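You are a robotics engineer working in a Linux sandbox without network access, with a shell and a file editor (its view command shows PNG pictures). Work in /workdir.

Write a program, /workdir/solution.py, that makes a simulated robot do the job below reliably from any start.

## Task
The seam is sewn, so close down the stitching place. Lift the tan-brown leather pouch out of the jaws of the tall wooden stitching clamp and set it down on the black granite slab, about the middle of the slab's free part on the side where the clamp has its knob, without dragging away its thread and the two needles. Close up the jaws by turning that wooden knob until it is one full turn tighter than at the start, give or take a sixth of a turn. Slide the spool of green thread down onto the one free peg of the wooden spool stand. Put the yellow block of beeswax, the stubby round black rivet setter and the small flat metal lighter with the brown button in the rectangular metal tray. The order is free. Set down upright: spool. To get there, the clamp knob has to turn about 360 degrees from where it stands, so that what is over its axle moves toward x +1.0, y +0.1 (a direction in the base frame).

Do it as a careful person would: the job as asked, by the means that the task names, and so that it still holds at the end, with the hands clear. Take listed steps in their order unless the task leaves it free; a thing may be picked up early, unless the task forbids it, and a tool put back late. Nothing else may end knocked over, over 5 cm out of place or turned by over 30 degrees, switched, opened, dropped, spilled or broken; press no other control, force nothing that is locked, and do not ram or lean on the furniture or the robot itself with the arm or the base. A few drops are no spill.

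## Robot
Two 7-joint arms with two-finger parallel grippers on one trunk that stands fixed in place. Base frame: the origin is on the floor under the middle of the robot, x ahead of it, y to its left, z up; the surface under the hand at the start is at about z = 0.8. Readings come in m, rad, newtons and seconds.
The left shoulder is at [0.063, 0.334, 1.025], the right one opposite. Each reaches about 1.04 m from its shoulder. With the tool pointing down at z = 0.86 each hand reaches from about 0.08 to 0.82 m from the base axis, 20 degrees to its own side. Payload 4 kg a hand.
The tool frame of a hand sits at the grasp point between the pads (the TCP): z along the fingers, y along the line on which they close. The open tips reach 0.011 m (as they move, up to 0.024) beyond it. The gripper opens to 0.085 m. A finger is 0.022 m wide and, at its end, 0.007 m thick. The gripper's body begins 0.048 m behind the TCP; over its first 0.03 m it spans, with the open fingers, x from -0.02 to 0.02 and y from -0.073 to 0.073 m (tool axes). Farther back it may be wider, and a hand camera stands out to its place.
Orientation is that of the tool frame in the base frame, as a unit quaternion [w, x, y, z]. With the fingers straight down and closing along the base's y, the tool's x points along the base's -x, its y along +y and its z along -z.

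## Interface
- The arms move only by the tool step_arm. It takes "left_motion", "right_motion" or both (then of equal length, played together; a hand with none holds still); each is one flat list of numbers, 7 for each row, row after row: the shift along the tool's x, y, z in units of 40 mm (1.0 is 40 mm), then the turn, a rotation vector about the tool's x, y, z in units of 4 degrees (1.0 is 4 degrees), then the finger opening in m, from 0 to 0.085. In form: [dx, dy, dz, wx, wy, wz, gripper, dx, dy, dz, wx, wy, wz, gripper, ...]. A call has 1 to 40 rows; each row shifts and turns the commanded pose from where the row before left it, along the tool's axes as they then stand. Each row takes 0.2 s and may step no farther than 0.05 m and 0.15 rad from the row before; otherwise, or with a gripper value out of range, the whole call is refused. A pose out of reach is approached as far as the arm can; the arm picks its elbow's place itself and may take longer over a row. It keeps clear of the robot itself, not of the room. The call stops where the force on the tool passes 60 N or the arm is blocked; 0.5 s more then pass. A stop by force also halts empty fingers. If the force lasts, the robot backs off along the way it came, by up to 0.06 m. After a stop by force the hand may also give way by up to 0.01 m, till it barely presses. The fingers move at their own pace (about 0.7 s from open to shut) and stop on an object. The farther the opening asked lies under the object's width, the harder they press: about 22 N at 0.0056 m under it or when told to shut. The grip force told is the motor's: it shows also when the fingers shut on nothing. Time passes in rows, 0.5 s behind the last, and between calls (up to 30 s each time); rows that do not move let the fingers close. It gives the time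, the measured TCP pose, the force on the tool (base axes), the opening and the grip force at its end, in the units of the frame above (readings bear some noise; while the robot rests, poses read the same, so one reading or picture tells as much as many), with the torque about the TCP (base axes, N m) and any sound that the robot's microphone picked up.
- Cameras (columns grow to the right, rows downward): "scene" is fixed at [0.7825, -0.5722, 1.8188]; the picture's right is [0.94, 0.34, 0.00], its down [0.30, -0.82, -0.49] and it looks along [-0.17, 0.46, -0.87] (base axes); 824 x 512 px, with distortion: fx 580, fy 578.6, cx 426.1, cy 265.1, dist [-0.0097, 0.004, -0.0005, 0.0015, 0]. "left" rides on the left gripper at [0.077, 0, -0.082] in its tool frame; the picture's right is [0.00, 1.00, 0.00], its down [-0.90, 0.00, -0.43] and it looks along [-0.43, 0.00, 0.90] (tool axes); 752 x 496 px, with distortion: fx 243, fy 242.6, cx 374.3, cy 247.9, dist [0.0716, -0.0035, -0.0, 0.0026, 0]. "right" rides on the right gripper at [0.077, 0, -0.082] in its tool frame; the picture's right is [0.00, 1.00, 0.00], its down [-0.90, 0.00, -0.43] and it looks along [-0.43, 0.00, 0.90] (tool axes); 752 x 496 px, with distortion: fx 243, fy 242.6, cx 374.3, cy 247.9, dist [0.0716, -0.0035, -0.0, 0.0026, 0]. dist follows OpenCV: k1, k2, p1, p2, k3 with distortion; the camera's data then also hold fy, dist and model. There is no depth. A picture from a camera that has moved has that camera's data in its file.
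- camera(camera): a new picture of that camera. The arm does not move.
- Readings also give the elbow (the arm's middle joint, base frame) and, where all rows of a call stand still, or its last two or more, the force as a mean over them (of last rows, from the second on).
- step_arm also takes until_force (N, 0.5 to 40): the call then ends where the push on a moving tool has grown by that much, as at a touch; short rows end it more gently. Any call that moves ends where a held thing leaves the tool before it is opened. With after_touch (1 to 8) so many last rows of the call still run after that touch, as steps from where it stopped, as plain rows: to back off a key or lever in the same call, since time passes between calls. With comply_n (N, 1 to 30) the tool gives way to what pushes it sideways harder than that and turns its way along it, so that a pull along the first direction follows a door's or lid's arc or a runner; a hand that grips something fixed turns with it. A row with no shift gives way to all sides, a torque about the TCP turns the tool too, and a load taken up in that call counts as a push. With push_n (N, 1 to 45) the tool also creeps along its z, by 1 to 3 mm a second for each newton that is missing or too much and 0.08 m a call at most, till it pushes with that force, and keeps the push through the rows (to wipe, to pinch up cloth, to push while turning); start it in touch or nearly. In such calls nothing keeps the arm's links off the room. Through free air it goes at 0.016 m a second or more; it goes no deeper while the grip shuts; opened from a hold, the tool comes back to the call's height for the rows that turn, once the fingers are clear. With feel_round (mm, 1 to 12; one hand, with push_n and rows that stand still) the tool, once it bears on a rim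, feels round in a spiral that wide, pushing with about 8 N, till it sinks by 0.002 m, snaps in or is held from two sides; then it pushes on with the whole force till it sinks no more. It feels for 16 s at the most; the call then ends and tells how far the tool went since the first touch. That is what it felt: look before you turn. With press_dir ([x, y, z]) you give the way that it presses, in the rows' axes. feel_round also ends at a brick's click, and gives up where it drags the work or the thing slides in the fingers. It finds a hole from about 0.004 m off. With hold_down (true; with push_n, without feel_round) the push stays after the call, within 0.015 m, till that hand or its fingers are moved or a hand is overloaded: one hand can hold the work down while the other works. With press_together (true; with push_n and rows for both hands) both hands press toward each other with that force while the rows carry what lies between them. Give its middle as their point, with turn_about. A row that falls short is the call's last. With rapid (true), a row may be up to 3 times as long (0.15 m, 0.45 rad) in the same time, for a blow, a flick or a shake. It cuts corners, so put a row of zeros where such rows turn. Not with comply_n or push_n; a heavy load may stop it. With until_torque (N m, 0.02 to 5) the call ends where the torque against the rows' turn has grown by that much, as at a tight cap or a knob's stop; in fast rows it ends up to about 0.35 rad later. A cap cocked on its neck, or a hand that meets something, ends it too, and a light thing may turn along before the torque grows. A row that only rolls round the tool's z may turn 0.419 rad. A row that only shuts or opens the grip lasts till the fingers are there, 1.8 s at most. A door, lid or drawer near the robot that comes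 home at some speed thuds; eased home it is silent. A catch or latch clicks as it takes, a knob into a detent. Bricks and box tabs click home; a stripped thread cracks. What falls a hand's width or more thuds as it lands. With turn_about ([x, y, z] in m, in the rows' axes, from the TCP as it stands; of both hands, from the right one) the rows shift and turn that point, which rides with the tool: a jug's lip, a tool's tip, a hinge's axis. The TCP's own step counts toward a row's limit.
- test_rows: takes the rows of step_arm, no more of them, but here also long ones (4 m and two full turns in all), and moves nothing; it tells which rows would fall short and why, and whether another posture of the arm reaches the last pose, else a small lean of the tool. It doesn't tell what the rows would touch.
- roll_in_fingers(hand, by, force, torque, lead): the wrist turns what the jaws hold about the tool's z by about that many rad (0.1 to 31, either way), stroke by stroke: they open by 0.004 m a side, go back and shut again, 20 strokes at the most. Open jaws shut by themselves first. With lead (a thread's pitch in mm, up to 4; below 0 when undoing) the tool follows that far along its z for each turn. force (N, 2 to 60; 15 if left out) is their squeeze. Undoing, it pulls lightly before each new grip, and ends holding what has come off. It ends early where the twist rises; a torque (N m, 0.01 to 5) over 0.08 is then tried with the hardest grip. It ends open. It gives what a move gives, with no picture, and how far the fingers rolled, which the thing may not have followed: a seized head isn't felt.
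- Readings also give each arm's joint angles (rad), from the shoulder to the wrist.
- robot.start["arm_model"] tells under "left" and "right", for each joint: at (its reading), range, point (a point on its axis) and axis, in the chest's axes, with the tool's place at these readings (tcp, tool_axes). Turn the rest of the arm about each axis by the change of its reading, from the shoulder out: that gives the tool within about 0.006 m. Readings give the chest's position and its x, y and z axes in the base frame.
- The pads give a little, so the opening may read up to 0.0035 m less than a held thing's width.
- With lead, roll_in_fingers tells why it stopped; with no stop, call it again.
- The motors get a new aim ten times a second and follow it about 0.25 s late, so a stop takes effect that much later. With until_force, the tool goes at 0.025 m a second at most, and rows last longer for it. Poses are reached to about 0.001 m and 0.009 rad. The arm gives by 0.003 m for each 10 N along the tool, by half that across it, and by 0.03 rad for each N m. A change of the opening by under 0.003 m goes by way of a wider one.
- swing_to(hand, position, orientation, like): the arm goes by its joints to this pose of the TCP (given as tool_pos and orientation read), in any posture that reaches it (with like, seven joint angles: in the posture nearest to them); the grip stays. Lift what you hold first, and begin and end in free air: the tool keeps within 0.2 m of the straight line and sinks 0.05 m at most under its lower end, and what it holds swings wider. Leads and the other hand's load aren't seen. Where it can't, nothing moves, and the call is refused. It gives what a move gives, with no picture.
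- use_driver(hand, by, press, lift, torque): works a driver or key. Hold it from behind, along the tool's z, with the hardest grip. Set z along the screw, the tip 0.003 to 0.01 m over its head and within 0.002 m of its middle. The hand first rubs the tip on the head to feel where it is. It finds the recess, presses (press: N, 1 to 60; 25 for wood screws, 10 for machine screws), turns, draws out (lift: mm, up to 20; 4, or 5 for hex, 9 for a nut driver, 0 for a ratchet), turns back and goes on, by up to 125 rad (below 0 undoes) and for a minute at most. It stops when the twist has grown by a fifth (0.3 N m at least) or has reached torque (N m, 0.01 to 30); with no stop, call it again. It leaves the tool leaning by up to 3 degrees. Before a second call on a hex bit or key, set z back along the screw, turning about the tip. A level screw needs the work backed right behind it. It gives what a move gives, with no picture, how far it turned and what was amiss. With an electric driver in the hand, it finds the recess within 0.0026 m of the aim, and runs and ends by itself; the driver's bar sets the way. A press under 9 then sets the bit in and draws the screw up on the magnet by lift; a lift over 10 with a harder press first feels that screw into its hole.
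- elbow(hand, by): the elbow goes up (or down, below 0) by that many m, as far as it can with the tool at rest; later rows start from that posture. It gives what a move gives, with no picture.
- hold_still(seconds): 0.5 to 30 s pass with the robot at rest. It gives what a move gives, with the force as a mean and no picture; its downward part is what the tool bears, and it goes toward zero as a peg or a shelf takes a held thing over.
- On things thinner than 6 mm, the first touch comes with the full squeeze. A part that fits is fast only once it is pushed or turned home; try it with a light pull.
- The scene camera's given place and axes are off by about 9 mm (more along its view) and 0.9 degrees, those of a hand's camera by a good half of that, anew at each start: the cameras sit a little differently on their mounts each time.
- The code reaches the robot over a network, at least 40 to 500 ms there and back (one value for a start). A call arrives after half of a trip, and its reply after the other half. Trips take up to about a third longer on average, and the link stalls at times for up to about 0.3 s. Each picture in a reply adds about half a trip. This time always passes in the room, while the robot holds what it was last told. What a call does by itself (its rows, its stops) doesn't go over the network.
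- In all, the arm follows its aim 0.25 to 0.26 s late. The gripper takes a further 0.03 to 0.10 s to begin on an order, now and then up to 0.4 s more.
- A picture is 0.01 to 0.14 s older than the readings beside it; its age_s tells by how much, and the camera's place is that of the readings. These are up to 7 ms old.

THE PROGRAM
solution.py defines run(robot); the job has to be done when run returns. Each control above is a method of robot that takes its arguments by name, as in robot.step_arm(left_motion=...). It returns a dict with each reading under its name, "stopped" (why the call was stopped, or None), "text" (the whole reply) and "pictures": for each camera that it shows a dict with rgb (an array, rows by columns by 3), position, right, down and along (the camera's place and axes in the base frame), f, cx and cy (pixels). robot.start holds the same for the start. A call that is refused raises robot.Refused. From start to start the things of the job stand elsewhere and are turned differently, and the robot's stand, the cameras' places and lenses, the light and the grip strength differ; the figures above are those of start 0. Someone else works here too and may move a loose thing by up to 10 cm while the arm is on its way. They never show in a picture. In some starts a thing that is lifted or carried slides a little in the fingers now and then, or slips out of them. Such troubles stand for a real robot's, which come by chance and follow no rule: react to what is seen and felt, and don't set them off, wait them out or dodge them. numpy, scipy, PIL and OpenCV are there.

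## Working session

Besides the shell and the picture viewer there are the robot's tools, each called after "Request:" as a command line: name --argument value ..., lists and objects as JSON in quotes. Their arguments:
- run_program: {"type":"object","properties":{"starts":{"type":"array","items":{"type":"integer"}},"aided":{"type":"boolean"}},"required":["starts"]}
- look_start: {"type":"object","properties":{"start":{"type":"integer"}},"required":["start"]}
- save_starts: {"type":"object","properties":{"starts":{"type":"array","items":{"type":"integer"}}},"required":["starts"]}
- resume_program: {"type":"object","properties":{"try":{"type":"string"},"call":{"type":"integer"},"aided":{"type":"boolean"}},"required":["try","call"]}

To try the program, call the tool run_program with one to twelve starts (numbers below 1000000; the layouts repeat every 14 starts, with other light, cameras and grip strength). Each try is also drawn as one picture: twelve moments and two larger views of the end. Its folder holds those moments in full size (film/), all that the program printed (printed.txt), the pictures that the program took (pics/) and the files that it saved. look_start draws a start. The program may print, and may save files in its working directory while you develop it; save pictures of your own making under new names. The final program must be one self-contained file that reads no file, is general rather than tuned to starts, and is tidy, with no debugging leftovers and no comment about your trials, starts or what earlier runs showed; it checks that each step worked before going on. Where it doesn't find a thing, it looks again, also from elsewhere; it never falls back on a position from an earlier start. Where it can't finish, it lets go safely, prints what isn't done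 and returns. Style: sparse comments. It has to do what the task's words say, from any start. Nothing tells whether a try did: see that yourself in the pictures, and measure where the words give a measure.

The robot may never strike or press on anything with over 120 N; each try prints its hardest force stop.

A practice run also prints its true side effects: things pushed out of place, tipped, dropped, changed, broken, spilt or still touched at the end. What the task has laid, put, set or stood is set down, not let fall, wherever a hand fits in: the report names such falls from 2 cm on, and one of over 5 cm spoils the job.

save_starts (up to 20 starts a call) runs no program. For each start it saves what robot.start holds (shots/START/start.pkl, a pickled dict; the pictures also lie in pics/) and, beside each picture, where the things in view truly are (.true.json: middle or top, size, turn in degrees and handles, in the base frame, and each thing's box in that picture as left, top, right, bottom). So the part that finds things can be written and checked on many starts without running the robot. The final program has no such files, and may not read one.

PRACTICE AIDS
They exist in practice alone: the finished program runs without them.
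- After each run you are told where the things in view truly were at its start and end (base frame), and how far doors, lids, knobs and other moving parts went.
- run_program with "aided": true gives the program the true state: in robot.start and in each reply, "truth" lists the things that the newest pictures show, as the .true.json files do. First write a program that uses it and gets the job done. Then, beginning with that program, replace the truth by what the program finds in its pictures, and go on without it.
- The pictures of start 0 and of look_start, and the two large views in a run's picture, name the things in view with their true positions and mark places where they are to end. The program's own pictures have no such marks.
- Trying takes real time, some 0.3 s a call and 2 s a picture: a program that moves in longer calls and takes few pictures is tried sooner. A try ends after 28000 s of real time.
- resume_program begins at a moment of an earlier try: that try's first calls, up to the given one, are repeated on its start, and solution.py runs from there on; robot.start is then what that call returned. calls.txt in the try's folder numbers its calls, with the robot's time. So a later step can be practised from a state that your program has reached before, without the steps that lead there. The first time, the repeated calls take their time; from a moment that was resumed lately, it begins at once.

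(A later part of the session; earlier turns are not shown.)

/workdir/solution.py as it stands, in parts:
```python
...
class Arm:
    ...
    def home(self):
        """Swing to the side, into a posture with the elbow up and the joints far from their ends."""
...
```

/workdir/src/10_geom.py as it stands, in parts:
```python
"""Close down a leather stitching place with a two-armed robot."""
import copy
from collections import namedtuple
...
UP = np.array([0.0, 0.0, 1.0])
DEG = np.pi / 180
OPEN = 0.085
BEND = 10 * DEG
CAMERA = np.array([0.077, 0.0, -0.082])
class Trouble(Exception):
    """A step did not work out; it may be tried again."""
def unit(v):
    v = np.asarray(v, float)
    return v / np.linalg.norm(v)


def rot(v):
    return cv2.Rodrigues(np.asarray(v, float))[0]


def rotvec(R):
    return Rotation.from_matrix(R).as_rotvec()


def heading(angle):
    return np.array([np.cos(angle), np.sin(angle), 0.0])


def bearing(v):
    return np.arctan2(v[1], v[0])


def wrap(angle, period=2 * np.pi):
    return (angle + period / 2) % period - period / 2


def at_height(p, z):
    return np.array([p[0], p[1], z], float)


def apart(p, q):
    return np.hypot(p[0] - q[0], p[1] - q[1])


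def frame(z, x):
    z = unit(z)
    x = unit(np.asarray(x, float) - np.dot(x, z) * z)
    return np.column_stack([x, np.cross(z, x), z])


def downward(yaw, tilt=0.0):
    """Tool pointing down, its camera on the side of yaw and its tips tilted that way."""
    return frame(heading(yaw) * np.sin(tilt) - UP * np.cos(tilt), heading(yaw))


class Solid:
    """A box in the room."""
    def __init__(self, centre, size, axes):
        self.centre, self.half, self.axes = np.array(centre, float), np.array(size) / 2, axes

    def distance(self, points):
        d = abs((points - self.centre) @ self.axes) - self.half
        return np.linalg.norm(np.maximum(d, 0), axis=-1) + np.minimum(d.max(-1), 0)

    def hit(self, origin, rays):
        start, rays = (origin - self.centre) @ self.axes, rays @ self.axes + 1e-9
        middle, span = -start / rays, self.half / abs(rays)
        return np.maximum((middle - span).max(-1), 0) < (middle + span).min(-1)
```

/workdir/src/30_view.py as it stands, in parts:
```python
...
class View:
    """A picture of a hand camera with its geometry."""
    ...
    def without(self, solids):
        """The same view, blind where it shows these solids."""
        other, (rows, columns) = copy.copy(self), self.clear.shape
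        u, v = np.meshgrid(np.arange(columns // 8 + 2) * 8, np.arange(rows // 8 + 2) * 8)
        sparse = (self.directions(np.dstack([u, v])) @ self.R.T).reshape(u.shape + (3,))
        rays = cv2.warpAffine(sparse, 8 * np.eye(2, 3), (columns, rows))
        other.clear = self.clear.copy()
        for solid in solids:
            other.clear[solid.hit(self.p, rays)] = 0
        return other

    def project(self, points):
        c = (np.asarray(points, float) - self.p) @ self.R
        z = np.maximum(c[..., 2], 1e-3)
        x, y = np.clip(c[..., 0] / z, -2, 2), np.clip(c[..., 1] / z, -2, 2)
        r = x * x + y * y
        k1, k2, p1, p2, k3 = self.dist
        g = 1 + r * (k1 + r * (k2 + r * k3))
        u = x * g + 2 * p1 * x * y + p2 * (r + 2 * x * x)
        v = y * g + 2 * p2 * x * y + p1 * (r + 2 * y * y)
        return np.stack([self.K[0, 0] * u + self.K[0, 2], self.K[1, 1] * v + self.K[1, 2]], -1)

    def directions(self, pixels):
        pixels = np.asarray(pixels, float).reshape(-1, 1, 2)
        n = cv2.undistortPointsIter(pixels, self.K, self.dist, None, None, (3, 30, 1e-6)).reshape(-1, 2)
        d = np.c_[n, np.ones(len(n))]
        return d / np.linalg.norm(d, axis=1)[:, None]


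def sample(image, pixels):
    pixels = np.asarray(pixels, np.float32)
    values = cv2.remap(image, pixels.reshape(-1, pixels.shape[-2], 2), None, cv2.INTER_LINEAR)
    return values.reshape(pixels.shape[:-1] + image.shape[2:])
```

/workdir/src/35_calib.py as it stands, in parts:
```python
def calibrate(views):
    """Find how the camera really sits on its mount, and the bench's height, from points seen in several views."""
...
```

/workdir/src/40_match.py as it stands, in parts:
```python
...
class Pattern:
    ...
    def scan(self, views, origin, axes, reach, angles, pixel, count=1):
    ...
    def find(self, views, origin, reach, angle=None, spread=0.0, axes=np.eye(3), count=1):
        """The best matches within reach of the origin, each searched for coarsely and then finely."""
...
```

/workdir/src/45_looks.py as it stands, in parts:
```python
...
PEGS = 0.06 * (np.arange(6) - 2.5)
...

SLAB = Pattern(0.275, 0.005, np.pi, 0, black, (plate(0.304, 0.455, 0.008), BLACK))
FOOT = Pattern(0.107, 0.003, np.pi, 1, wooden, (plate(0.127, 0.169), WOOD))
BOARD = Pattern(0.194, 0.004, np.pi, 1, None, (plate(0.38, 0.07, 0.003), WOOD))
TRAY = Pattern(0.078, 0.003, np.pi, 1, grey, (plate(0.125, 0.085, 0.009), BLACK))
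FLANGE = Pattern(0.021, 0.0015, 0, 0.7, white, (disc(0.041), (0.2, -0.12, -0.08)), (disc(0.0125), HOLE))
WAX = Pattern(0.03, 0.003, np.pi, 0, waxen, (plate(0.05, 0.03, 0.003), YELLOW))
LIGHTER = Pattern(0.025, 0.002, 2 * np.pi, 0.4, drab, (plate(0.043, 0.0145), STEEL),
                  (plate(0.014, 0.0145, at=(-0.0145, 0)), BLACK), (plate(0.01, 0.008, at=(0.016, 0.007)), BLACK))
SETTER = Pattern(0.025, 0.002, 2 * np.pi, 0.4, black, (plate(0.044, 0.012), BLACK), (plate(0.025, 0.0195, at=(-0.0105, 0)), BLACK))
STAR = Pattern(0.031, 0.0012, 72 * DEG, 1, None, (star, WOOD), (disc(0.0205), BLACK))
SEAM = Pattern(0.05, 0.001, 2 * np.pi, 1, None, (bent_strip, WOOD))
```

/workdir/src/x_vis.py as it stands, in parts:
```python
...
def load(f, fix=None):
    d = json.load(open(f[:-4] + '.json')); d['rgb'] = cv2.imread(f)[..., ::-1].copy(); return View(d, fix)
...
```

```bash
cd /workdir; python - <<'E'
import pickle
st=pickle.load(open('shots/0/start.pkl','rb')); print(st['arm_model']['right']['range'])
E
cat > src/20_arm.py <<'E'
def tip_reach(opening):
    """How far the finger tips stand beyond the TCP."""
    return np.interp(opening, [0, 0.025, 0.045, 0.065, OPEN], [0.024, 0.0238, 0.022, 0.018, 0.011])


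@functools.lru_cache(None)
def hand_spheres(opening):
    """Points of the pads and spheres round the rest of the hand: x, y, z in the tool frame and a radius."""
    y, tip = opening / 2, tip_reach(opening)
    half = [(x, y + t, tip - d, 0) for x in (-0.011, 0, 0.011) for t in (0, 0.0075) for d in (0, 0.012, 0.024, 0.036)]
    half += [(0, y + 0.014, tip - 0.05, 0.014), (0, 0.048 + 0.12 * opening, -0.068, 0.016), (0.077, 0.015, -0.1, 0.03)]
    middle = [(0, 0, -z, r) for z, r in ((0.085, 0.04), (0.14, 0.045), (0.2, 0.05), (0.26, 0.055), (0.31, 0.065))]
    return np.array(half + [(x, -y, z, r) for x, y, z, r in half] + middle)


class Arm:
    def __init__(self, robot, side):
        self.robot, self.side = robot, side
        self.sign = 1 if side == "left" else -1
        model = robot.start["arm_model"][side]
        points = np.array(model["point"])
        self.shoulder = points[1] + robot.start["chest position"]
        self.upper, self.fore, self.hand = (
            np.linalg.norm(a - b) for a, b in ((points[1], points[3]), (points[3], points[5]), (points[5], model["tcp"])))
        yaw = self.sign * 25 * DEG
        self.home = at_height(self.shoulder + heading(yaw) * 0.34, 1.18), downward(yaw)
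        self.easy_joints = [float(yaw * np.sign(model["axis"][0][2])), 0.1, 0, 1.4, 0, 1.65, 0]
        self.mount = np.zeros(6)
        self.read(robot.start)
        self.aim = self.p, self.R
        self.grip = OPEN
        self.load = None

    def read(self, reply):
        key = self.side + "_"
        w, x, y, z = reply[key + "orientation"]
        self.p, self.R = np.array(reply[key + "tool_pos"]), Rotation.from_quat([x, y, z, w]).as_matrix()
        self.force, self.width = np.array(reply[key + "force"]), reply[key + "width"]
        self.elbow, self.joints = np.array(reply[key + "elbow"]), np.array(reply[key + "joint angles"])
        return reply["stopped"]

    def twist(self, p, R):
        """The tool's lean from straight down, its roll away from the arm's own bearing, and that bearing."""
        axis = np.cross(R[:, 2], UP)
        lean = axis * np.arctan2(np.linalg.norm(axis), -R[2, 2]) / (np.linalg.norm(axis) + 1e-12)
        out = bearing(p - R[:, 2] * self.hand - self.shoulder)
        return lean, wrap(bearing(rot(-lean) @ R[:, 0]) - out), out

    def posture(self, p, R):
        """Wrist and highest elbow for a tool pose, or None where it is out of reach."""
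        wrist = p - R[:, 2] * self.hand
        d = np.linalg.norm(wrist - self.shoulder)
        if not 0.2 < d < self.upper + self.fore - 0.012 or apart(wrist, self.shoulder) < 0.13:
            return None
        line = (wrist - self.shoulder) / d
        along = (d * d + self.upper ** 2 - self.fore ** 2) / (2 * d)
        elbow = self.shoulder + line * along + unit(UP - line * line[2]) * np.sqrt(self.upper ** 2 - along ** 2)
        bent = unit(wrist - elbow) @ R[:, 2] < np.cos(1.98)
        return None if bent or abs(self.twist(p, R)[1]) > 135 * DEG else (wrist, elbow)

    def room(self, p, R, solids, level, opening=None, load=None):
        """The least distance of the arm and its load from the solids; negative if it does not fit or reach."""
        posture = self.posture(p, R)
        if posture is None:
            return -1.0
        spheres = hand_spheres(round(self.width if opening is None else opening, 3))
        if load is not None:
            spheres = np.r_[spheres, np.c_[load, np.zeros(len(load))]]
        points = np.r_[p + spheres[:, :3] @ R.T, np.linspace(*posture, 4)[1:]]
        radii = np.r_[spheres[:, 3], [0.06] * 3]
        gaps = [(solid.distance(points) - radii).min() for solid in solids]
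        return min(gaps + [(points[:, 2] - radii - level)[radii > 0].min()])

    def way(self, poses):
        """Close poses along straight lines from the present aim, with the wrist never rolling round the back."""
        way, (p0, R0) = [], self.aim
        for p, R in poses:
            ends = [np.r_[lean, roll + out] for lean, roll, out in (self.twist(p0, R0), self.twist(p, R))]
            n = int(np.ceil(max(np.linalg.norm(p - p0) / 0.035, np.linalg.norm(ends[1] - ends[0]) / 0.11) - 0.01))
            for t in np.linspace(0, 1, n + 1)[1:]:
                turn = ends[0] + (ends[1] - ends[0]) * t
                way.append((p0 + (p - p0) * t, rot(turn[:3]) @ downward(turn[3])))
            p0, R0 = p, R
        return way or poses[-1:]

    def path(self, poses, step=0.04, turn=0.12, rest=0, **options):
        """Move through the poses; tells whether a touch that was asked for ended the move."""
        rows = []
        p0, R0 = self.aim
        for p, R in poses:
            w = rotvec(R0.T @ R)
            n = int(np.ceil(max(1, np.linalg.norm(p - p0) / step, np.linalg.norm(w) / turn)))
            for i in range(n):
                shift = (R0 @ rot(w * i / n)).T @ (p - p0) / n
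                rows.append(np.r_[shift / 0.04, w / n / (4 * DEG), self.grip])
            p0, R0 = p, R
        rows += [np.r_[np.zeros(6), self.grip]] * rest
        self.aim = p0, R0
        for i in range(0, len(rows), 40):
            motion = {self.side + "_motion": np.ravel(rows[i:i + 40]).tolist()}
            stopped = self.read(self.robot.step_arm(**motion, **options))
            if stopped or np.linalg.norm(self.p - p0) > 0.02 and i + 40 >= len(rows):
                self.aim = self.p, self.R
                if options and stopped and "left the tool" not in stopped:
                    return True
                raise Trouble(f"the {self.side} arm stopped: {stopped or 'it fell short'}")
        return False

    def move(self, p, R=None, **options):
        return self.path([(np.array(p, float), self.aim[1] if R is None else R)], **options)

    def shift(self, by, **options):
        return self.move(self.aim[0] + by, **options)

    def feel(self, by, force=4):
        """A slow move that ends at a touch."""
        return self.shift(by, step=0.003, until_force=force)

    def trim(self, p, R):
        """Take out what is left between the measured pose and this one."""
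        for _ in range(3):
            off, askew = p - self.p, rotvec(R @ self.R.T)
            if np.linalg.norm(off) > 0.025 or np.linalg.norm(askew) > 0.1:
                raise Trouble(f"the {self.side} hand did not get to its place")
            if np.linalg.norm(askew) < 0.012:
                if np.linalg.norm(off) < 0.0008:
                    return
                askew = np.zeros(3)
            self.move(self.aim[0] + off, rot(askew) @ self.aim[1], rest=2)

    def fingers(self, opening):
        self.grip = float(np.clip(opening, 0, OPEN))
        self.path([self.aim])

    def unwind(self):
        """Swing home, into a posture with the elbow up and the joints far from their ends."""
        p, R = self.home
        if np.linalg.norm(self.p - p) > 0.02 or abs(self.joints - self.easy_joints).max() > 0.5:
            x, y, z, w = Rotation.from_matrix(R).as_quat().tolist()
            self.read(self.robot.swing_to(hand=self.side, position=p.tolist(), orientation=[w, x, y, z], like=self.easy_joints))
            self.aim = self.p, self.R

    def raise_elbow(self):
        posture = self.posture(*self.aim)
        if posture and self.elbow[2] < posture[1][2] - 0.08:
            self.read(self.robot.elbow(hand=self.side, by=0.3))

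    def look(self):
        return View(self.robot.camera(camera=self.side)["pictures"][self.side], (self.p, self.R), self.width, self.mount)


E
sed -i 's/^import copy$/import copy\nimport functools\nimport itertools/' src/10_geom.py
python - <<'E'
s=open('/workdir/src/30_view.py').read()
a=s.index('        u, v = np.meshgrid(np.arange(columns'); b=s.index('    def project')
s=s[:a]+'''        u, v = np.meshgrid(np.arange(columns // 8 + 2) * 8, np.arange(rows // 8 + 2) * 8)
        sparse = (self.directions(np.dstack([u, v])) @ self.R.T).reshape(u.shape + (3,))
        rays = cv2.warpAffine(sparse, 4 * np.eye(2, 3), (columns // 2 + 1, rows // 2 + 1))
        free = np.ones(rays.shape[:2], np.float32)
        for solid in solids:
            free[solid.hit(self.p, rays)] = 0
        other.clear = self.clear * (cv2.warpAffine(free, 2 * np.eye(2, 3), (columns, rows)) > 0.5)
        return other

    def tone_at(self, points):
        """The median tone at those of the points that are in view."""
        pixels = self.project(np.reshape(points, (-1, 3)))
        tones = sample(self.tone, pixels)[sample(self.clear, pixels) == 255]
        return np.median(tones, axis=0) if len(tones) else np.full(3, np.nan)

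'''+s[b:]
open('/workdir/src/30_view.py','w').write(s)
s=open('/workdir/src/10_geom.py').read()
s=s.replace('''        start, rays = (origin - self.centre) @ self.axes, rays @ self.axes + 1e-9
        middle, span = -start / rays, self.half / abs(rays)
        return np.maximum((middle - span).max(-1), 0) < (middle + span).min(-1)
''','''        enter, leave = 0, np.inf
        for axis, half in zip(self.axes.T, self.half):
            slope = rays @ axis + 1e-9
            middle, span = (self.centre - origin) @ axis / slope, half / abs(slope)
            enter, leave = np.maximum(enter, middle - span), np.minimum(leave, middle + span)
        return enter < leave

    def part(self, offset, size):
        return Solid(self.centre + self.axes @ offset, size, self.axes)
''')
s=s.replace('''        self.centre, self.half, self.axes = np.array(centre, float), np.array(size) / 2, axes
''','''        self.centre, self.half, self.axes = np.array(centre, float), np.array(size) / 2, axes

    @property
    def yaw(self):
        return bearing(self.axes[:, 0])
''')
open('/workdir/src/10_geom.py','w').write(s)
s=open('/workdir/src/45_looks.py').read()
s=s.replace("SLAB = Pattern",'''def tanned(light, red, yellow):
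    return (red > 0.7) & (yellow > 0.8)


SLAB = Pattern''')
s=s.rstrip()+'''

# One way for a loose thing to lie: its pattern and that pattern's height, the score that counts as found, its size,
# and its grips as (shift along it, turn of the hand, width).
Rest = namedtuple("Rest", "pattern plane least size grips")
STANDING = Rest(FLANGE, 0.047, 0.58, (0.041, 0.041, 0.047), [(0, turn * DEG, 0.041) for turn in range(0, 180, 15)])
RESTS = {
    "setter": [Rest(SETTER, 0.01, 0.6, (0.044, 0.0195, 0.0195), [(-0.007, 0, 0.0195)])],
    "lighter": [Rest(LIGHTER, 0.009, 0.52, (0.043, 0.02, 0.013), [(-0.004, 0, 0.0145)])],
    "wax": [Rest(WAX, 0.013, 0.55, (0.05, 0.03, 0.018), [(0, 0, 0.03), (0, 90 * DEG, 0.05)])],
    "spool": [STANDING],
}


'''
open('/workdir/src/45_looks.py','w').write(s)
E
cat > src/50_bench.py <<'E'
def standing(match, size, floor):
    return Solid(at_height(match.p, floor + size[2] / 2), size, rot(UP * match.angle))


class Bench:
    """What is known of the things on the bench."""

    def __init__(self):
        self.level = self.slab = self.clamp = self.stand = self.tray = None
        self.free_peg = None
        self.loose, self.rests = {}, {}
        self.stowed = {}

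    def middle(self, height):
        return np.array([0.55, 0.1, self.level + height])

    def find_slab(self, views):
        match = SLAB.find(views, self.middle(0.03) + [0.25, 0, 0], 0.45)[0]
        if match.score > 0.4:
            self.slab = standing(match, (0.304, 0.455, 0.03), self.level)

    def refine_slab(self, view):
        match = SLAB.find([view], self.slab.centre + UP * 0.015, 0.004, self.slab.yaw)[0]
        if apart(match.p, self.slab.centre) < 0.008:
            self.slab = standing(match, self.slab.half * 2, self.level)

    def find_clamp(self, views):
        """The clamp stands by the slab and leans over it; its own frame has its origin in the knob."""
        views = [view.without([self.slab]) for view in views]
        for match in FOOT.find(views, at_height(self.slab.centre, self.level + 0.017), 0.36, count=6):
            ahead = bearing(self.slab.centre - match.p)
            if match.score > 0.25 and self.slab.distance(match.p) < 0.13 and abs(wrap(match.angle - ahead, np.pi)) < 0.7:
                axes = rot(UP * (ahead + wrap(match.angle - ahead, np.pi)))
                self.clamp = Solid(match.p + axes @ [0.0955, -0.0505, 0.063], (0.064, 0.028, 0.064), axes)
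                return

    def find_stand(self, views):
        match = BOARD.find(views, self.middle(0.014), 0.55)[0]
        stand = standing(match, (0.38, 0.07, 0.014), self.level)
        tops = [stand.centre + stand.axes @ [along, 0, 0.054] for along in PEGS]
        free = [i for i, top in enumerate(tops) if FLANGE.find(views, top, 0.004)[0].score < 0.45]
        if match.score > 0.55 and len(free) <= 1:
            self.stand, self.free_peg = stand, free[0] if free else None

    def peg(self, i):
        """Where a peg stands on the board."""
        return self.stand.centre + self.stand.axes @ [PEGS[i], 0, 0.007]

    def refine_stand(self, view):
        """Set the stand's place by the spools next to the free peg."""
        others = sorted(range(len(PEGS)), key=lambda i: abs(i - self.free_peg))[1:3]
        tops = [self.peg(i) + UP * 0.047 for i in others]
        shifts = [match.p - top for top in tops for match in FLANGE.find([view], top, 0.006) if match.score > 0.5]
        if shifts:
            self.stand.centre += np.mean(shifts, axis=0)
        return bool(shifts)

    def find_tray(self, views, near=None, reach=0.6):
        match = TRAY.find(views, self.middle(0.03) if near is None else at_height(near, self.level + 0.03), reach)[0]
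        if match.score > 0.6:
            before = self.tray.yaw if self.tray else 0
            self.tray = standing(match._replace(angle=before + wrap(match.angle - before, np.pi)), (0.13, 0.09, 0.03), self.level)
        return match.score > 0.6

    def find_loose(self, name, views, near=None, reach=0.6):
        known = [self.slab, self.tray] + self.stand_parts() + [solid for other, solid in self.loose.items() if other != name]
        masked = [view.without(filter(None, known)) for view in views]
        found = []
        for rest in RESTS[name]:
            origin = self.middle(rest.plane) if near is None else at_height(near, self.level + rest.plane)
            found += [(match.score - rest.least, match, rest) for match in rest.pattern.find(masked, origin, reach, count=3)]
        print('  find', name, [(round(m.score, 2), m.p[:2].round(4).tolist(), round(m.angle / DEG)) for _, m, _ in sorted(found, key=lambda f: -f[0])[:2]])  # DEBUG
        for margin, match, rest in sorted(found, key=lambda f: -f[0]):
            if margin > 0 and (name != "spool" or near is not None or self.green(match.p, views)):
                self.loose[name], self.rests[name] = standing(match, rest.size, self.level), rest
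                return True
        return False

    @staticmethod
    def green(top, views):
        sides = [(view, top + unit(at_height(view.p - top, 0)) * 0.017) for view in views]
        return any(view.tone_at(side - np.outer([0.022, 0.028, 0.034], UP))[1] < -0.3 for view, side in sides)

    def stand_parts(self):
        if self.stand is None:
            return []
        return [self.stand] + [self.stand.part((along, 0, 0.031), (0.01, 0.01, 0.048) if i == self.free_peg else (0.041, 0.041, 0.048))
                               for i, along in enumerate(PEGS)]

    def clamp_parts(self):
        if self.clamp is None:
            return []
        jaws = self.clamp.part((0.04, 0.048, 0.055), (0.34, 0.072, 0.055))
        jaws.axes = jaws.axes @ rot([0, -45 * DEG, 0])
        return [self.clamp, jaws, self.clamp.part((-0.0955, 0.0505, -0.071), (0.127, 0.169, 0.018)),
                self.clamp.part((-0.065, 0.048, -0.045), (0.08, 0.135, 0.06)), self.clamp.part((0.145, 0.044, 0.172), (0.11, 0.045, 0.07))]

    def tray_parts(self):
        """The tray's walls, thickened outward, and what lies between them."""
        walls = [self.tray.part((side * 0.069, 0, 0), (0.016, 0.114, 0.03)) for side in (1, -1)]
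        walls += [self.tray.part((0, side * 0.049, 0), (0.154, 0.016, 0.03)) for side in (1, -1)]
        return walls + [Solid(self.tray.centre + self.tray.axes @ s.centre, s.half * 2, self.tray.axes @ s.axes)
                        for s in self.stowed.values()]

    def solids(self, but=None):
        loose = [solid for name, solid in self.loose.items() if name != but]
        return list(filter(None, [self.slab, self.tray])) + self.clamp_parts() + self.stand_parts() + loose


E
cat > src/60_hands.py <<'E'
# Ahead of the shoulder, outward of it, height, yaw outward and tilt.
SURVEY = [(0.32, 0.10, 1.22, 0, 28), (0.28, 0.02, 1.14, 50, 3), (0.42, -0.08, 1.13, -10, 52), (0.32, -0.22, 1.15, -75, 10),
          (0.38, -0.26, 1.24, -10, 30)]
SECOND_SURVEY = [(0.42, 0.02, 1.2, 20, 35), (0.22, -0.1, 1.16, -20, 15), (0.34, 0.12, 1.16, 40, 30), (0.42, -0.2, 1.2, -35, 40)]

Grasp = namedtuple("Grasp", "arm p R opening width")
# What a hand holds: its name, its box in the tool frame and its width between the pads.
Load = namedtuple("Load", "name solid width")


def corners(load):
    if load is None:
        return None
    return load.solid.centre + np.array(list(itertools.product((-1, 0, 1), repeat=3))) * load.solid.half @ load.solid.axes.T


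def in_hand(solid, p, R):
    return Solid((solid.centre - p) @ R, solid.half * 2, R.T @ solid.axes)


def hand_for(held, centre, axes):
    """The tool pose that brings a held box to this place."""
    R = axes @ held.axes.T
    return centre - R @ held.centre, R


class Hands:
    """Moving about the bench, looking, and taking hold of loose things."""

    def __init__(self, robot):
        self.arms = Arm(robot, "left"), Arm(robot, "right")
        self.bench = Bench()

    def room(self, arm, p, R, solids=None, **hand):
        return arm.room(p, R, self.bench.solids() if solids is None else solids, self.bench.level, **hand)

    def travel(self, arm, p, R):
        """Go to a pose by the lowest and shortest way that keeps clear of everything known."""
        other = self.arms[arm is self.arms[0]]
        if np.linalg.norm(other.p - other.home[0]) > 0.03:
            self.park(other)
        solids = self.bench.solids() + [Solid(other.p + UP * 0.15, (0.2, 0.2, 0.36), np.eye(3))]
        (p0, R0), load = arm.aim, corners(arm.load)
        needed = min([0.015] + [self.room(arm, *end, solids, load=load) - 0.002 for end in ((p0, R0), (p, R))])
        low = self.bench.level + 0.085 if apart(p, p0) > 0.1 else 0
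        vias = [None] + [np.array([x, y, 0]) for x in np.arange(0.25, 0.7, 0.06) for y in np.linspace(p0[1] - 0.1, p[1] + 0.1, 7)]

        def cost(route):
            rise, via = route
            return 5 * rise + (apart(p0, p) if via is None else apart(p0, via) + apart(via, p) + 0.01)

        for rise, via in sorted(itertools.product((0, 0.03, 0.07, 0.15, 0.28), vias), key=cost):
            z0, z1 = (max(q[2], max(low, min(p0[2], p[2])) + rise) for q in (p0, p))
            poses = [(at_height(p0, z0), R0), (at_height(p, z1), R), (p, R)]
            if via is not None:
                turning = arm.way(poses[:2])
                poses.insert(1, (at_height(via, (z0 + z1) / 2), turning[len(turning) // 2][1]))
            way = arm.way(poses)
            if all(self.room(arm, *pose, solids, load=load) >= max(needed, -0.5) for pose in way[::-1]):
                arm.path(way, rest=3)
                return self.check_hold(arm)
        raise Trouble(f"no clear way for the {arm.side} arm")

    def park(self, arm):
        if np.linalg.norm(arm.p - arm.home[0]) > 0.02:
            other = self.arms[arm is self.arms[0]]
            try:
                self.travel(arm, *arm.home)
            except Trouble:
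                arm.shift(unit(at_height(arm.shoulder - arm.p, 0)) * 0.08 + UP * 0.1)
        arm.unwind()

    def survey(self, places):
        """Pictures of the whole bench from both hands; the first ones also tell how the cameras sit."""
        views, levels = [], []
        for arm in self.arms:
            arm.unwind() if self.bench.level is None else self.park(arm)
        for arm in self.arms:
            arm.grip, own = OPEN, []
            for x, y, z, yaw, tilt in places:
                pose = at_height(arm.shoulder + [x, y * arm.sign, 0], z), downward(yaw * DEG * arm.sign, tilt * DEG)
                arm.path(arm.way([pose]), rest=3)
                own.append(arm.look())
            arm.path(arm.way([arm.home]))
            if self.bench.level is None:
                arm.mount, level = calibrate(own)
                levels.append(level)
            views += own
        if levels:
            self.bench.level = np.mean(levels)
        return views

    def look_at(self, point, height, arm=None, R=None):
        """A picture from about straight above a point."""
        arms = [arm] if arm else sorted(self.arms, key=lambda a: apart(a.shoulder, point))
        for back, extra, arm in itertools.product((0, 0.04, 0.1), (0, 0.03, 0.07), arms):
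            out = bearing(point - arm.shoulder)
            leans = [downward(out + turn * DEG, tilt * DEG) for tilt in (10, 25, 0, 40) for turn in (0, 45, -45, 90, -90)]
            for axes in ([] if R is None else [R]) + leans:
                p = point + UP * (height + extra) - heading(out) * back - axes @ CAMERA
                if self.room(arm, p, axes, load=corners(arm.load)) > 0.015:
                    self.travel(arm, p, axes)
                    view = arm.look()
                    held = arm.load and arm.load.solid
                    return view.without([Solid(arm.p + arm.R @ held.centre, held.half * 2 + 0.006, arm.R @ held.axes)]) if held else view
        raise Trouble("no place to look from")

    def seek(self, name):
        """Look for a loose thing near where it was, then all over the bench."""
        bench = self.bench
        near = bench.loose.pop(name, None)
        if near and bench.find_loose(name, [self.look_at(near.centre, 0.3)], near.centre, 0.22):
            return
        if not any(bench.find_loose(name, self.survey(places)) for places in (SURVEY, SECOND_SURVEY)):
            raise Trouble(f"the {name} is nowhere to be seen")

    def grasps(self, name, arms):
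        """The grasps of a loose thing that are within reach and clear of its neighbours, the best first."""
        solid, rest, solids = self.bench.loose[name], self.bench.rests[name], self.bench.solids(but=name)
        floor, options = solid.centre[2] - solid.half[2], []
        for arm, (along, turn, width), flip, tilt in itertools.product(arms, rest.grips, (0, np.pi), (0, 12, 22, 32)):
            R = downward(solid.yaw + turn + flip, tilt * DEG)
            lowest = floor + max(0.0025, rest.size[2] - 0.034) + 0.011 * np.sin(tilt * DEG)
            p = solid.centre + solid.axes[:, 0] * along + R[:, 2] * ((solid.centre[2] - lowest) / -R[2, 2] - tip_reach(width))
            for spare in (0.016, 0.011, 0.007):
                room = min(self.room(arm, p + UP * up, R, solids, opening=width + spare) for up in (0, 0.02, 0.05))
                if room > 0.002:
                    cost = tilt / 20 + abs(arm.twist(p, R)[1]) / 2 + apart(p, arm.shoulder) + 20 * width - 400 * min(room, spare / 2)
                    options.append((cost, Grasp(arm, p, R, width + spare, width)))
        return [grasp for _, grasp in sorted(options, key=lambda option: option[0])]

    def choose(self, name, goals, arms):
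        """The best grasp from which the thing can also be brought to one of the goals."""
        for grasp in self.grasps(name, arms):
            held = in_hand(self.bench.loose[name], grasp.p, grasp.R)
            for centre, axes in goals:
                if all(grasp.arm.posture(*hand_for(held, centre + UP * up, axes)) for up in (0, 0.06)):
                    return grasp
        return None

    def pick(self, name, goals):
        """Look closely, take hold and lift; gives the arm that holds the thing."""
        bench = self.bench
        if name not in bench.loose:
            self.seek(name)
        for _ in range(5):
            grasp, before = self.choose(name, goals(), self.arms), bench.loose[name].centre
            view = self.look_at(before, 0.17, *((grasp.arm, grasp.R) if grasp else ()))
            if bench.slab.distance(before) < 0.05:
                bench.refine_slab(view)
            if not bench.find_loose(name, [view], before, 0.11):
                self.seek(name)
            elif apart(bench.loose[name].centre, before) < 0.015:
                grasp = self.choose(name, goals(), [grasp.arm] if grasp else self.arms)
                if grasp is None:
                    self.make_way(name)
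                elif self.take(name, grasp):
                    return grasp.arm
        raise Trouble(f"no hold on the {name}")

    def take(self, name, grasp):
        bench, arm = self.bench, grasp.arm
        solid, rest = bench.loose[name], bench.rests[name]
        over = min(rest.size[2], 0.034) + 0.012
        print('  take', name, arm.side, grasp.p.round(4), np.round(arm.twist(grasp.p, grasp.R)[0] / DEG), round(arm.twist(grasp.p, grasp.R)[1] / DEG), grasp.opening)  # DEBUG
        arm.fingers(grasp.opening)
        self.travel(arm, grasp.p + UP * over, grasp.R)
        arm.trim(grasp.p + UP * over, grasp.R)
        top = at_height(solid.centre, solid.centre[2] - solid.half[2] + rest.plane)
        match = rest.pattern.find([arm.look().without([bench.slab])], top, 0.012, solid.yaw, 0.2)[0]
        print('  again', round(match.score, 2), (match.p - top).round(4), round((match.angle - solid.yaw) / DEG))  # DEBUG
        if match.score < 0.5 * rest.least or apart(match.p, top) > 0.008:
            return False
        touched = arm.feel(-UP * over)
        if not touched or arm.p[2] < grasp.p[2] + 0.004:
            if touched:
                arm.shift(UP * 0.002)
            arm.fingers(0)
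            print('  grip', touched, (arm.p - grasp.p).round(4), arm.width, arm.force)  # DEBUG
            if -0.007 < arm.width - grasp.width < 0.004:
                arm.load = Load(name, in_hand(bench.loose.pop(name), grasp.p, grasp.R), arm.width)
                arm.shift(UP * 0.04, step=0.012)
                self.check_hold(arm)
                return True
            arm.fingers(grasp.opening)
        arm.shift(UP * over, step=0.01)
        return False

    @staticmethod
    def check_hold(arm):
        if arm.load and arm.width < max(0.5 * arm.load.width, arm.load.width - 0.008):
            raise Trouble(f"the {arm.load.name} slipped out")

    def release(self, arm, spare, rise):
        arm.fingers(arm.width + spare)
        arm.load = None
        arm.shift(UP * rise, step=0.01)

    def make_way(self, name):
        """Roll the setter off the slab's side with the shut finger tips, so that a finger fits in between."""
        bench, solid = self.bench, self.bench.loose[name]
        if name != "setter" or bench.slab.distance(solid.centre) > 0.03:
            raise Trouble(f"no room to grip the {name}")
        away = max((solid.axes[:, 1] * side for side in (1, -1)), key=lambda d: bench.slab.distance(solid.centre + d * 0.01))
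        top = solid.centre - solid.axes[:, 0] * 0.009 + UP * solid.half[2] - away * 0.003
        for tilt, flip, arm in itertools.product((8, 15, 22, 32), (0, np.pi), self.arms):
            R = downward(solid.yaw + flip, tilt * DEG)
            p = top - R @ [-0.011, 0, tip_reach(0)]
            if min(self.room(arm, p + UP * up, R, bench.solids(but=name), opening=0) for up in (0, 0.03)) > 0.002:
                arm.fingers(0)
                self.travel(arm, p + UP * 0.025, R)
                arm.trim(p + UP * 0.025, R)
                t = arm.feel(-UP * 0.029, 3)
                print('  roll', t, arm.side, tilt, (arm.p - p).round(4), arm.force)  # DEBUG
                if t and abs(arm.p[2] - p[2]) < 0.005:
                    arm.path([(arm.p - UP * 0.0012, R), (arm.p - UP * 0.0012 + away * 0.017, R)], step=0.002, rest=1)
                    print('  rolled', (arm.p - p).round(4), arm.force)  # DEBUG
                    arm.shift(UP * 0.004, step=0.001)
                arm.shift(UP * 0.03)
                return arm.fingers(0.04)
        raise Trouble(f"the {name} is out of reach")


E
cat > src/70_job.py <<'E'
TURN = 360 * DEG
POUCH = (0.108, 0.012, 0.052)


class Job(Hands):
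    def __init__(self, robot):
        super().__init__(robot)
        self.pouch_out = False
        self.turned, self.phase = 0.0, None

    def look_round(self):
        bench, views = self.bench, []
        for places in (SURVEY, SECOND_SURVEY):
            views += self.survey(places)
            if bench.slab is None:
                bench.find_slab(views)
            if bench.slab and bench.clamp is None:
                bench.find_clamp(views)
            if bench.stand is None:
                bench.find_stand(views)
            if bench.tray is None:
                bench.find_tray(views)
            for name in RESTS:
                if name not in bench.loose:
                    bench.find_loose(name, views)
            if bench.clamp and bench.stand and bench.tray:
                print('level', bench.level, 'knob', bench.clamp.centre.round(4), round(bench.clamp.yaw / DEG, 1), 'peg', bench.peg(bench.free_peg).round(4), 'tray', bench.tray.centre.round(4))  # DEBUG
                return
        raise Trouble("the slab, the clamp, the spool stand or the tray was not found")

    def pouch_goal(self):
        """The middle of the slab's free part beside the knob."""
        slab, clamp = self.bench.slab, self.bench.clamp
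        axes = rot(UP * (clamp.yaw + wrap(slab.yaw - clamp.yaw, np.pi)))
        knob = (clamp.centre - slab.centre) @ axes
        return slab.centre + axes @ [0.025, (knob[1] - slab.half[1]) / 2, slab.half[2]]

    def pouch_plan(self, pouch, arms):
        """A grasp of the pouch's free end from which it can be lifted out and leant down on the slab."""
        solids, goal = self.bench.solids(), self.pouch_goal()
        p = pouch.centre + pouch.axes @ [-0.042, 0.0003, 0.014]
        for lean, pitch, swing, arm in itertools.product((45, 38), (42, 36, 30), (0, -15, 15), arms):
            R = downward(pouch.yaw - BEND, (90 - pitch) * DEG)
            axes = rot(UP * swing * DEG) @ pouch.axes
            leant = axes @ rot([lean * DEG, 0, 0])
            down = hand_for(in_hand(pouch, p, R), goal + axes[:, 1] * 0.018 + leant[:, 2] * pouch.half[2], leant)
            above = [(p - R[:, 2] * 0.06, R), (p + UP * 0.065, R), (p + UP * 0.065 - pouch.axes[:, 1] * 0.1, R)]
            if all(arm.posture(*pose) for pose in above) and self.room(arm, *down, solids, opening=0.004) > 0.003:
                print('  pouch plan', arm.side, lean, pitch, swing)  # DEBUG
                return arm, p, R, down
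        raise Trouble("the pouch is out of reach")

    def lift_pouch(self):
        clamp = self.bench.clamp
        ahead, across = clamp.axes[:, 0], clamp.axes[:, 1]
        pouch = clamp.part((0.145, 0.044, 0.18), POUCH)
        arm, p, R, _ = self.pouch_plan(pouch, sorted(self.arms, key=lambda a: apart(a.shoulder, clamp.centre - across * 0.1)))
        arm.fingers(0.04)
        self.travel(arm, p - R[:, 2] * 0.06 - across * 0.035, R)
        face = arm.look().tone_at([pouch.centre + pouch.axes @ [x, -0.002, z] for x in (-0.04, -0.03) for z in (0, 0.01)])
        arm.shift(across * 0.035, rest=3)
        bend = pouch.centre + pouch.axes @ [-0.015, -0.0045, 0.026]
        match = SEAM.scan([arm.look()], bend, np.eye(3), 0.012, [pouch.yaw], 0.0005)[0]
        print('  seam', face.round(2), round(match.score, 2), ((match.p - bend) @ pouch.axes).round(4))  # DEBUG
        if not tanned(*face) or match.score < 0.6:
            raise Trouble("the pouch is not seen in the jaws")
        pouch.centre += match.p - bend
        arm, p, R, down = self.pouch_plan(pouch, [arm])
        arm.fingers(0.028)
        arm.move(p - R[:, 2] * 0.045, R, rest=2)
        arm.trim(p - R[:, 2] * 0.045, R)
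        if arm.feel(R[:, 2] * 0.045):
            arm.shift(-R[:, 2] * 0.04, step=0.01)
            raise Trouble("the fingers met something on their way to the pouch")
        arm.fingers(0.012)
        arm.fingers(0)
        print('  pouch grip', arm.width, arm.force)  # DEBUG
        if not 0.0015 < arm.width < 0.009:
            arm.fingers(0.028)
            arm.shift(-R[:, 2] * 0.05, step=0.01)
            raise Trouble("no hold on the pouch")
        arm.load = Load("pouch", in_hand(pouch, p, R), arm.width)
        if arm.feel(UP * 0.06, 15):
            raise Trouble("the pouch sticks in the jaws")
        self.check_hold(arm)
        arm.shift(ahead * 0.02, step=0.01)
        arm.shift(-across * 0.1, step=0.012)
        self.check_hold(arm)
        self.pouch_out = True
        arm.path(arm.way([(down[0] + UP * 0.04, down[1])]), step=0.015, turn=0.08, rest=2)
        self.check_hold(arm)
        t = arm.feel(-UP * 0.05, 3)
        print('  pouch down', t, (arm.p - down[0]).round(4), arm.width)  # DEBUG
        arm.fingers(0.016)
        arm.load = None
        arm.shift(-ahead * 0.02 - across * 0.03, step=0.004)
        arm.shift(UP * 0.08 - across * 0.02)
        self.park(arm)

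    def knob_pose(self, angle, back=0.0):
        """The hand on the knob's star, slanting down at it so as to clear the bench, and turned with it."""
        knob, axle = self.bench.clamp.centre, self.bench.clamp.axes[:, 1]
        R = rot(axle * angle) @ frame(rot(axle * -30 * DEG) @ (axle * np.cos(18 * DEG) - UP * np.sin(18 * DEG)), UP)
        return knob + axle * (0.002 - back) - R[:, 2] * 0.017, R

    def read_knob(self, arm, reach):
        """See the star's place and phase, and count how far it has turned since it was last seen."""
        clamp = self.bench.clamp
        face = clamp.centre - clamp.axes[:, 1] * 0.0135
        match = STAR.find([arm.look()], face, reach, axes=np.column_stack([clamp.axes[:, 0], UP, -clamp.axes[:, 1]]))[0]
        print('  star', round(match.score, 2), ((match.p - face) @ clamp.axes).round(4), round(match.angle / DEG, 1), round(self.turned / DEG), arm.joints.round(1), arm.elbow[2])  # DEBUG
        if match.score < 0.35:
            raise Trouble("the knob's star is not seen")
        if self.phase is not None:
            self.turned += self.stroke + wrap(self.phase - match.angle - self.stroke, STAR.period)
        self.phase, self.stroke = match.angle, 0.0
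        return match.p - face

    def turn_knob(self):
        if not self.pouch_out:
            raise Trouble("the pouch is still in the jaws")
        start, axle = -5 * DEG, self.bench.clamp.axes[:, 1]
        arm = next((a for a in self.arms if all(a.posture(*self.knob_pose(start, back)) for back in (0, 0.08))), None)
        if arm is None:
            raise Trouble("the knob is out of reach")
        arm.fingers(OPEN)
        self.travel(arm, *self.knob_pose(start, 0.075))
        arm.raise_elbow()
        arm.shift(np.zeros(3), rest=2)
        self.bench.clamp.centre += self.read_knob(arm, 0.01)
        for _ in range(20):
            left = TURN - self.turned
            if left < 10 * DEG:
                break
            stroke = min(left + 2 * DEG, 40 * DEG)
            arm.move(*self.knob_pose(start, 0.03), rest=1)
            arm.trim(*self.knob_pose(start, 0.03))
            if arm.feel(axle * 0.03, 5):
                arm.shift(-axle * 0.05)
                raise Trouble("the fingers met something on their way to the knob")
            offset = arm.aim[0] - self.knob_pose(start)[0]
            arm.fingers(0.045)
            w = arm.width  # DEBUG
            if arm.width > 0.05:
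                self.stroke = stroke / 2
                poses = [self.knob_pose(start + stroke * t) for t in np.linspace(0, 1, 9)[1:]]
                t = arm.path([(p + offset, R) for p, R in poses], until_torque=1.0)
                print('  stroke', w, arm.width, t, arm.force, arm.joints.round(1))  # DEBUG
            arm.fingers(OPEN)
            arm.path([(arm.aim[0] - axle * 0.035, arm.aim[1]), self.knob_pose(start, 0.05)], rest=2)
            self.read_knob(arm, 0.004)
        arm.shift(-axle * 0.04)
        self.park(arm)
        if abs(self.turned - TURN) > 30 * DEG:
            raise Trouble(f"the knob has turned {self.turned / DEG:.0f} degrees")

    def seat_spool(self):
        bench = self.bench

        def goals():
            return [(bench.peg(bench.free_peg) + UP * 0.0235, rot(UP * turn * DEG)) for turn in range(0, 360, 15)]

        arm = self.pick("spool", goals)
        solids = bench.solids()

        def ease(pose):
            return 200 * min(self.room(arm, *pose, solids, opening=0.05), 0.012) - abs(arm.twist(*pose)[1]) / 2

        best = max(range(len(goals())), key=lambda i: ease(hand_for(arm.load.solid, *goals()[i])))
        p, R = hand_for(arm.load.solid, *goals()[best])
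        self.travel(arm, p + UP * 0.068, R)
        view = arm.look()
        before = bench.stand.centre.copy()  # DEBUG
        if not bench.refine_stand(view):
            raise Trouble("the spool stand is not where it was")
        top = arm.p + arm.R @ arm.load.solid.centre + UP * 0.0235
        match = FLANGE.find([view], top, 0.008)[0]
        print('  held', round(match.score, 2), ((match.p - top) @ R).round(4), 'stand', (bench.stand.centre - before).round(4), bench.peg(bench.free_peg).round(4))  # DEBUG
        p, R = hand_for(arm.load.solid, *goals()[best])
        arm.move(p + UP * 0.056, R, rest=2)
        arm.trim(p + UP * 0.056, R)
        t = arm.feel(-UP * 0.062)
        print('  seated', t, (arm.p - p).round(4), arm.force)  # DEBUG
        if arm.p[2] > p[2] + 0.012:
            arm.shift(UP * 0.02)
            raise Trouble("the spool does not go onto the peg")
        self.release(arm, 0.012, 0.06)
        bench.free_peg = None

    def stow(self, name):
        bench = self.bench

        def goals(steps=((0, 0),)):
            z = 0.004 - 0.015 + bench.rests[name].size[2] / 2
            return [(bench.tray.centre + bench.tray.axes @ [u, v, z], bench.tray.axes @ rot(UP * turn * DEG))
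                    for u, v in steps for turn in (0, 90, 180, 270)]

        arm = self.pick(name, goals)
        held = arm.load.solid
        R = min((hand_for(held, *goal) for goal in goals()), key=lambda pose: abs(arm.twist(*pose)[1]))[1]
        if not bench.find_tray([self.look_at(bench.tray.centre, 0.17, arm, R)], bench.tray.centre, 0.12):
            raise Trouble("the tray is not where it was")
        solids = [s for s in bench.solids() if s is not bench.tray] + bench.tray_parts()

        def worth(goal):
            p, R = hand_for(held, *goal)
            room = min(self.room(arm, p + UP * up, R, solids, opening=arm.width + 0.008, load=corners(arm.load)) for up in (0, 0.04))
            return 10 * min(room, 0.006) + apart(goal[0], bench.tray.centre) - 0.004 * abs(arm.twist(p, R)[1])

        goal = max(goals(itertools.product(np.linspace(-0.04, 0.04, 17), np.linspace(-0.02, 0.02, 9))), key=worth)
        p, R = hand_for(held, *goal)
        print('  spot', ((goal[0] - bench.tray.centre) @ bench.tray.axes).round(3), round(worth(goal), 3), 'tray', bench.tray.centre.round(4))  # DEBUG
        self.travel(arm, p + UP * 0.045, R)
        arm.trim(p + UP * 0.045, R)
        t = arm.feel(-UP * 0.052, 3)
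        print('  down', t, (arm.p - p).round(4), arm.width)  # DEBUG
        if arm.p[2] > p[2] + 0.012:
            arm.shift(UP * 0.025)
            raise Trouble(f"the {name} does not go down into the tray")
        self.release(arm, 0.008, 0.05)
        bench.stowed[name] = in_hand(Solid(goal[0], held.half * 2, goal[1]), bench.tray.centre, bench.tray.axes)
        self.look_at(bench.tray.centre, 0.19, arm, R)

    def recover(self):
        for arm in self.arms:
            if arm.load:
                name, held = arm.load.name, arm.load.solid
                if arm.width > 0.5 * arm.load.width:
                    arm.feel(-UP * 0.2)
                    arm.fingers(arm.width + 0.01)
                if name in RESTS:
                    self.bench.loose[name] = Solid(at_height(arm.p, self.bench.level + 0.01), held.half * 2, np.eye(3))
                arm.load = None
                arm.shift(UP * 0.05)
                arm.look()  # DEBUG


def run(robot):
    job = Job(robot)
    job.look_round()
    steps = {
        "lay the pouch on the slab": job.lift_pouch,
        "turn the knob": job.turn_knob,
        "put the spool on its peg": job.seat_spool,
        "put the wax in the tray": lambda: job.stow("wax"),
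        "put the setter in the tray": lambda: job.stow("setter"),
        "put the lighter in the tray": lambda: job.stow("lighter"),
    }
    for label, step in steps.items():
        for _ in range(2):
            try:
                print('##', label)  # DEBUG
                step()
                break
            except (Trouble, robot.Refused) as trouble:
                print(f"{label}: {trouble}")
                job.recover()
    for arm in job.arms:
        job.park(arm)
E
python - <<'E'
s=open('/workdir/src/60_hands.py').read()
s=s.replace('''        if np.linalg.norm(other.p - other.home[0]) > 0.03:
            self.park(other)
''','''        if np.linalg.norm(other.p - other.home[0]) > 0.03 and p is not arm.home[0]:
            self.park(other)
''').replace('''            other = self.arms[arm is self.arms[0]]
            try:''','''            try:''')
open('/workdir/src/60_hands.py','w').write(s)
E
cat > build.sh <<'E'
#!/bin/bash
# build.sh [final]
cd /workdir
if [ "$1" = final ]; then cat src/[1-9]*.py | grep -v '# DEBUG' > solution.py; else cat src/[1-9]*.py | sed 's/print(\(.*\)  # DEBUG$/dbg(\1  # DEBUG/' > solution.py; cat src/z_debug.py >> solution.py; fi
python -m py_compile solution.py && wc -l solution.py
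E
cat > src/z_debug.py <<'E'


def dbg(*a):
    with open('dbg.txt', 'a') as f:
        print(*a, file=f)
np.set_printoptions(suppress=True, linewidth=200)
E
chmod +x build.sh; ./build.sh
```

```text
[[-3.05433, 3.05433], [-2.19911, 2.19911], [-3.05433, 3.05433], [0.03491, 2.53073], [-3.05433, 3.05433], [-2.04204, 2.04204], [-3.05433, 3.05433]]
1135 solution.py
```

Request:
run_program --starts '[3]'

```text
start 3: the program crashed; ended at 403 s after 154 calls; force stops 0; side effects: scrap tray tipped; scrap tray was pushed out of place; rivet setter is still touched; scrap tray is still touched; picture: runs/008_start3/film.png
truly, at the start (base frame, m): unstitched key pouch middle [0.805, -0.003, 1.06], turned -87.0 degrees; granite slab east end top [0.86, -0.125, 0.83], turned -90.0 degrees; clamp knob middle [0.66, -0.047, 0.88], turned to 0.0 degrees (shut -660.0, open 1800.0); thread spool middle [0.437, 0.114, 0.823], turned -169.0 degrees; sixth spool peg top [0.35, -0.05, 0.814], turned -90.0 degrees; beeswax block middle [0.419, 0.22, 0.809], turned -94.0 degrees; scrap tray top [0.291, -0.201, 0.804], turned -48.0 degrees; rivet setter middle [0.755, -0.213, 0.81], turned -85.0 degrees; scrap tray middle [0.291, -0.201, 0.815], turned -48.0 degrees; mini lighter middle [0.478, -0.027, 0.806], turned 169.0 degrees; thread spool middle [0.35, 0.13, 0.837], turned -50.0 degrees; thread spool middle [0.35, 0.07, 0.837], turned -30.0 degrees; thread spool middle [0.35, 0.19, 0.837], turned -70.0 degrees; thread spool middle [0.35, 0.01, 0.837], turned -10.0 degrees; thread spool middle [0.35, 0.25, 0.837], turned -90.0 degrees; spool stand middle [0.35, 0.1, 0.831], turned -90.0 degrees
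truly, at the end (base frame, m): unstitched key pouch middle [0.805, -0.003, 1.06], turned -87.0 degrees; granite slab east end top [0.86, -0.125, 0.83], turned -90.0 degrees; clamp knob middle [0.66, -0.047, 0.88], turned to 0.0 degrees (shut -660.0, open 1800.0); thread spool middle [0.351, -0.05, 0.837], turned 161.0 degrees; sixth spool peg top [0.35, -0.05, 0.814], turned -90.0 degrees; beeswax block middle [0.349, 0.469, 1.088], turned -65.0 degrees; scrap tray top [0.376, 0.481, 1.126], turned 25.0 degrees; rivet setter middle [0.241, -0.246, 0.825], turned -51.0 degrees; scrap tray middle [0.367, 0.477, 1.131], turned 25.0 degrees; mini lighter middle [0.478, -0.027, 0.806], turned 169.0 degrees; thread spool middle [0.35, 0.01, 0.837], turned -10.0 degrees; lighter button middle [0.481, -0.045, 0.806], slid to -0.0 (shut 0.0, open 0.003); wool dauber middle [0.602, -0.344, 0.807], turned 120.0 degrees; thread spool middle [0.35, 0.07, 0.837], turned -30.0 degrees; spool stand middle [0.35, 0.1, 0.831], turned -90.0 degrees; thread spool middle [0.35, 0.13, 0.837], turned -50.0 degrees
truly, parts that move: clamp knob turns from -660 (shut) to 1800 (open) degrees: 0 at the start, 0 to 0 on the way, 0 at the end; lighter button slides from 0 (shut) to 3 (open) mm: -0 at the start, -0 to -0 on the way, -0 at the end; moving jaw slides from -6 (shut) to 15 (open) mm: 0 at the start, 0 to 0 on the way, 0 at the end
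lay the pouch on the slab: the pouch is not seen in the jaws
lay the pouch on the slab: the pouch is not seen in the jaws
turn the knob: the pouch is still in the jaws
turn the knob: the pouch is still in the jaws
put the spool on its peg: the spool stand is not where it was
put the spool on its peg: the spool is nowhere to be seen
put the setter in the tray: the tray is not where it was
Traceback (most recent call last):
  File "solution.py", line 1123, in run
    step()
    ~~~~^^
  File "solution.py", line 1116, in <lambda>
    "put the setter in the tray": lambda: job.stow("setter"),
                                          ~~~~~~~~^^^^^^^^^^
  File "solution.py", line 1072, in stow
    raise Trouble("the tray is not where it was")
<run_path>.Trouble: the tray is not where it was

During handling of the above exception, another exception occurred:

Traceback (most recent call last):
  File "solution.py", line 1127, in run
    job.recover()
    ~~~~~~~~~~~^^
  File "solution.py", line 1099, in recover
    arm.feel(-UP * 0.2)
    ~~~~~~~~^^^^^^^^^^^
  File "solution.py", line 209, in feel
    return self.shift(by, step=0.003, until_force=force)
           ~~~~~~~~~~^^^^^^^^^^^^^^^^^^^^^^^^^^^^^^^^^^^
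  File "solution.py", line 205, in shift
    return self.move(self.aim[0] + by, **options)
           ~~~~~~~~~^^^^^^^^^^^^^^^^^^^^^^^^^^^^^
  File "solution.py", line 202, in move
    return self.path([(np.array(p, float), self.aim[1] if R is None else R)], **options)
           ~~~~~~~~~^^^^^^^^^^^^^^^^^^^^^^^^^^^^^^^^^^^^^^^^^^^^^^^^^^^^^^^^^^^^^^^^^^^^
  File "solution.py", line 198, in path
    raise Trouble(f"the {self.side} arm stopped: {stopped or 'it fell short'}")
<run_path>.Trouble: the right arm stopped: it fell short
```

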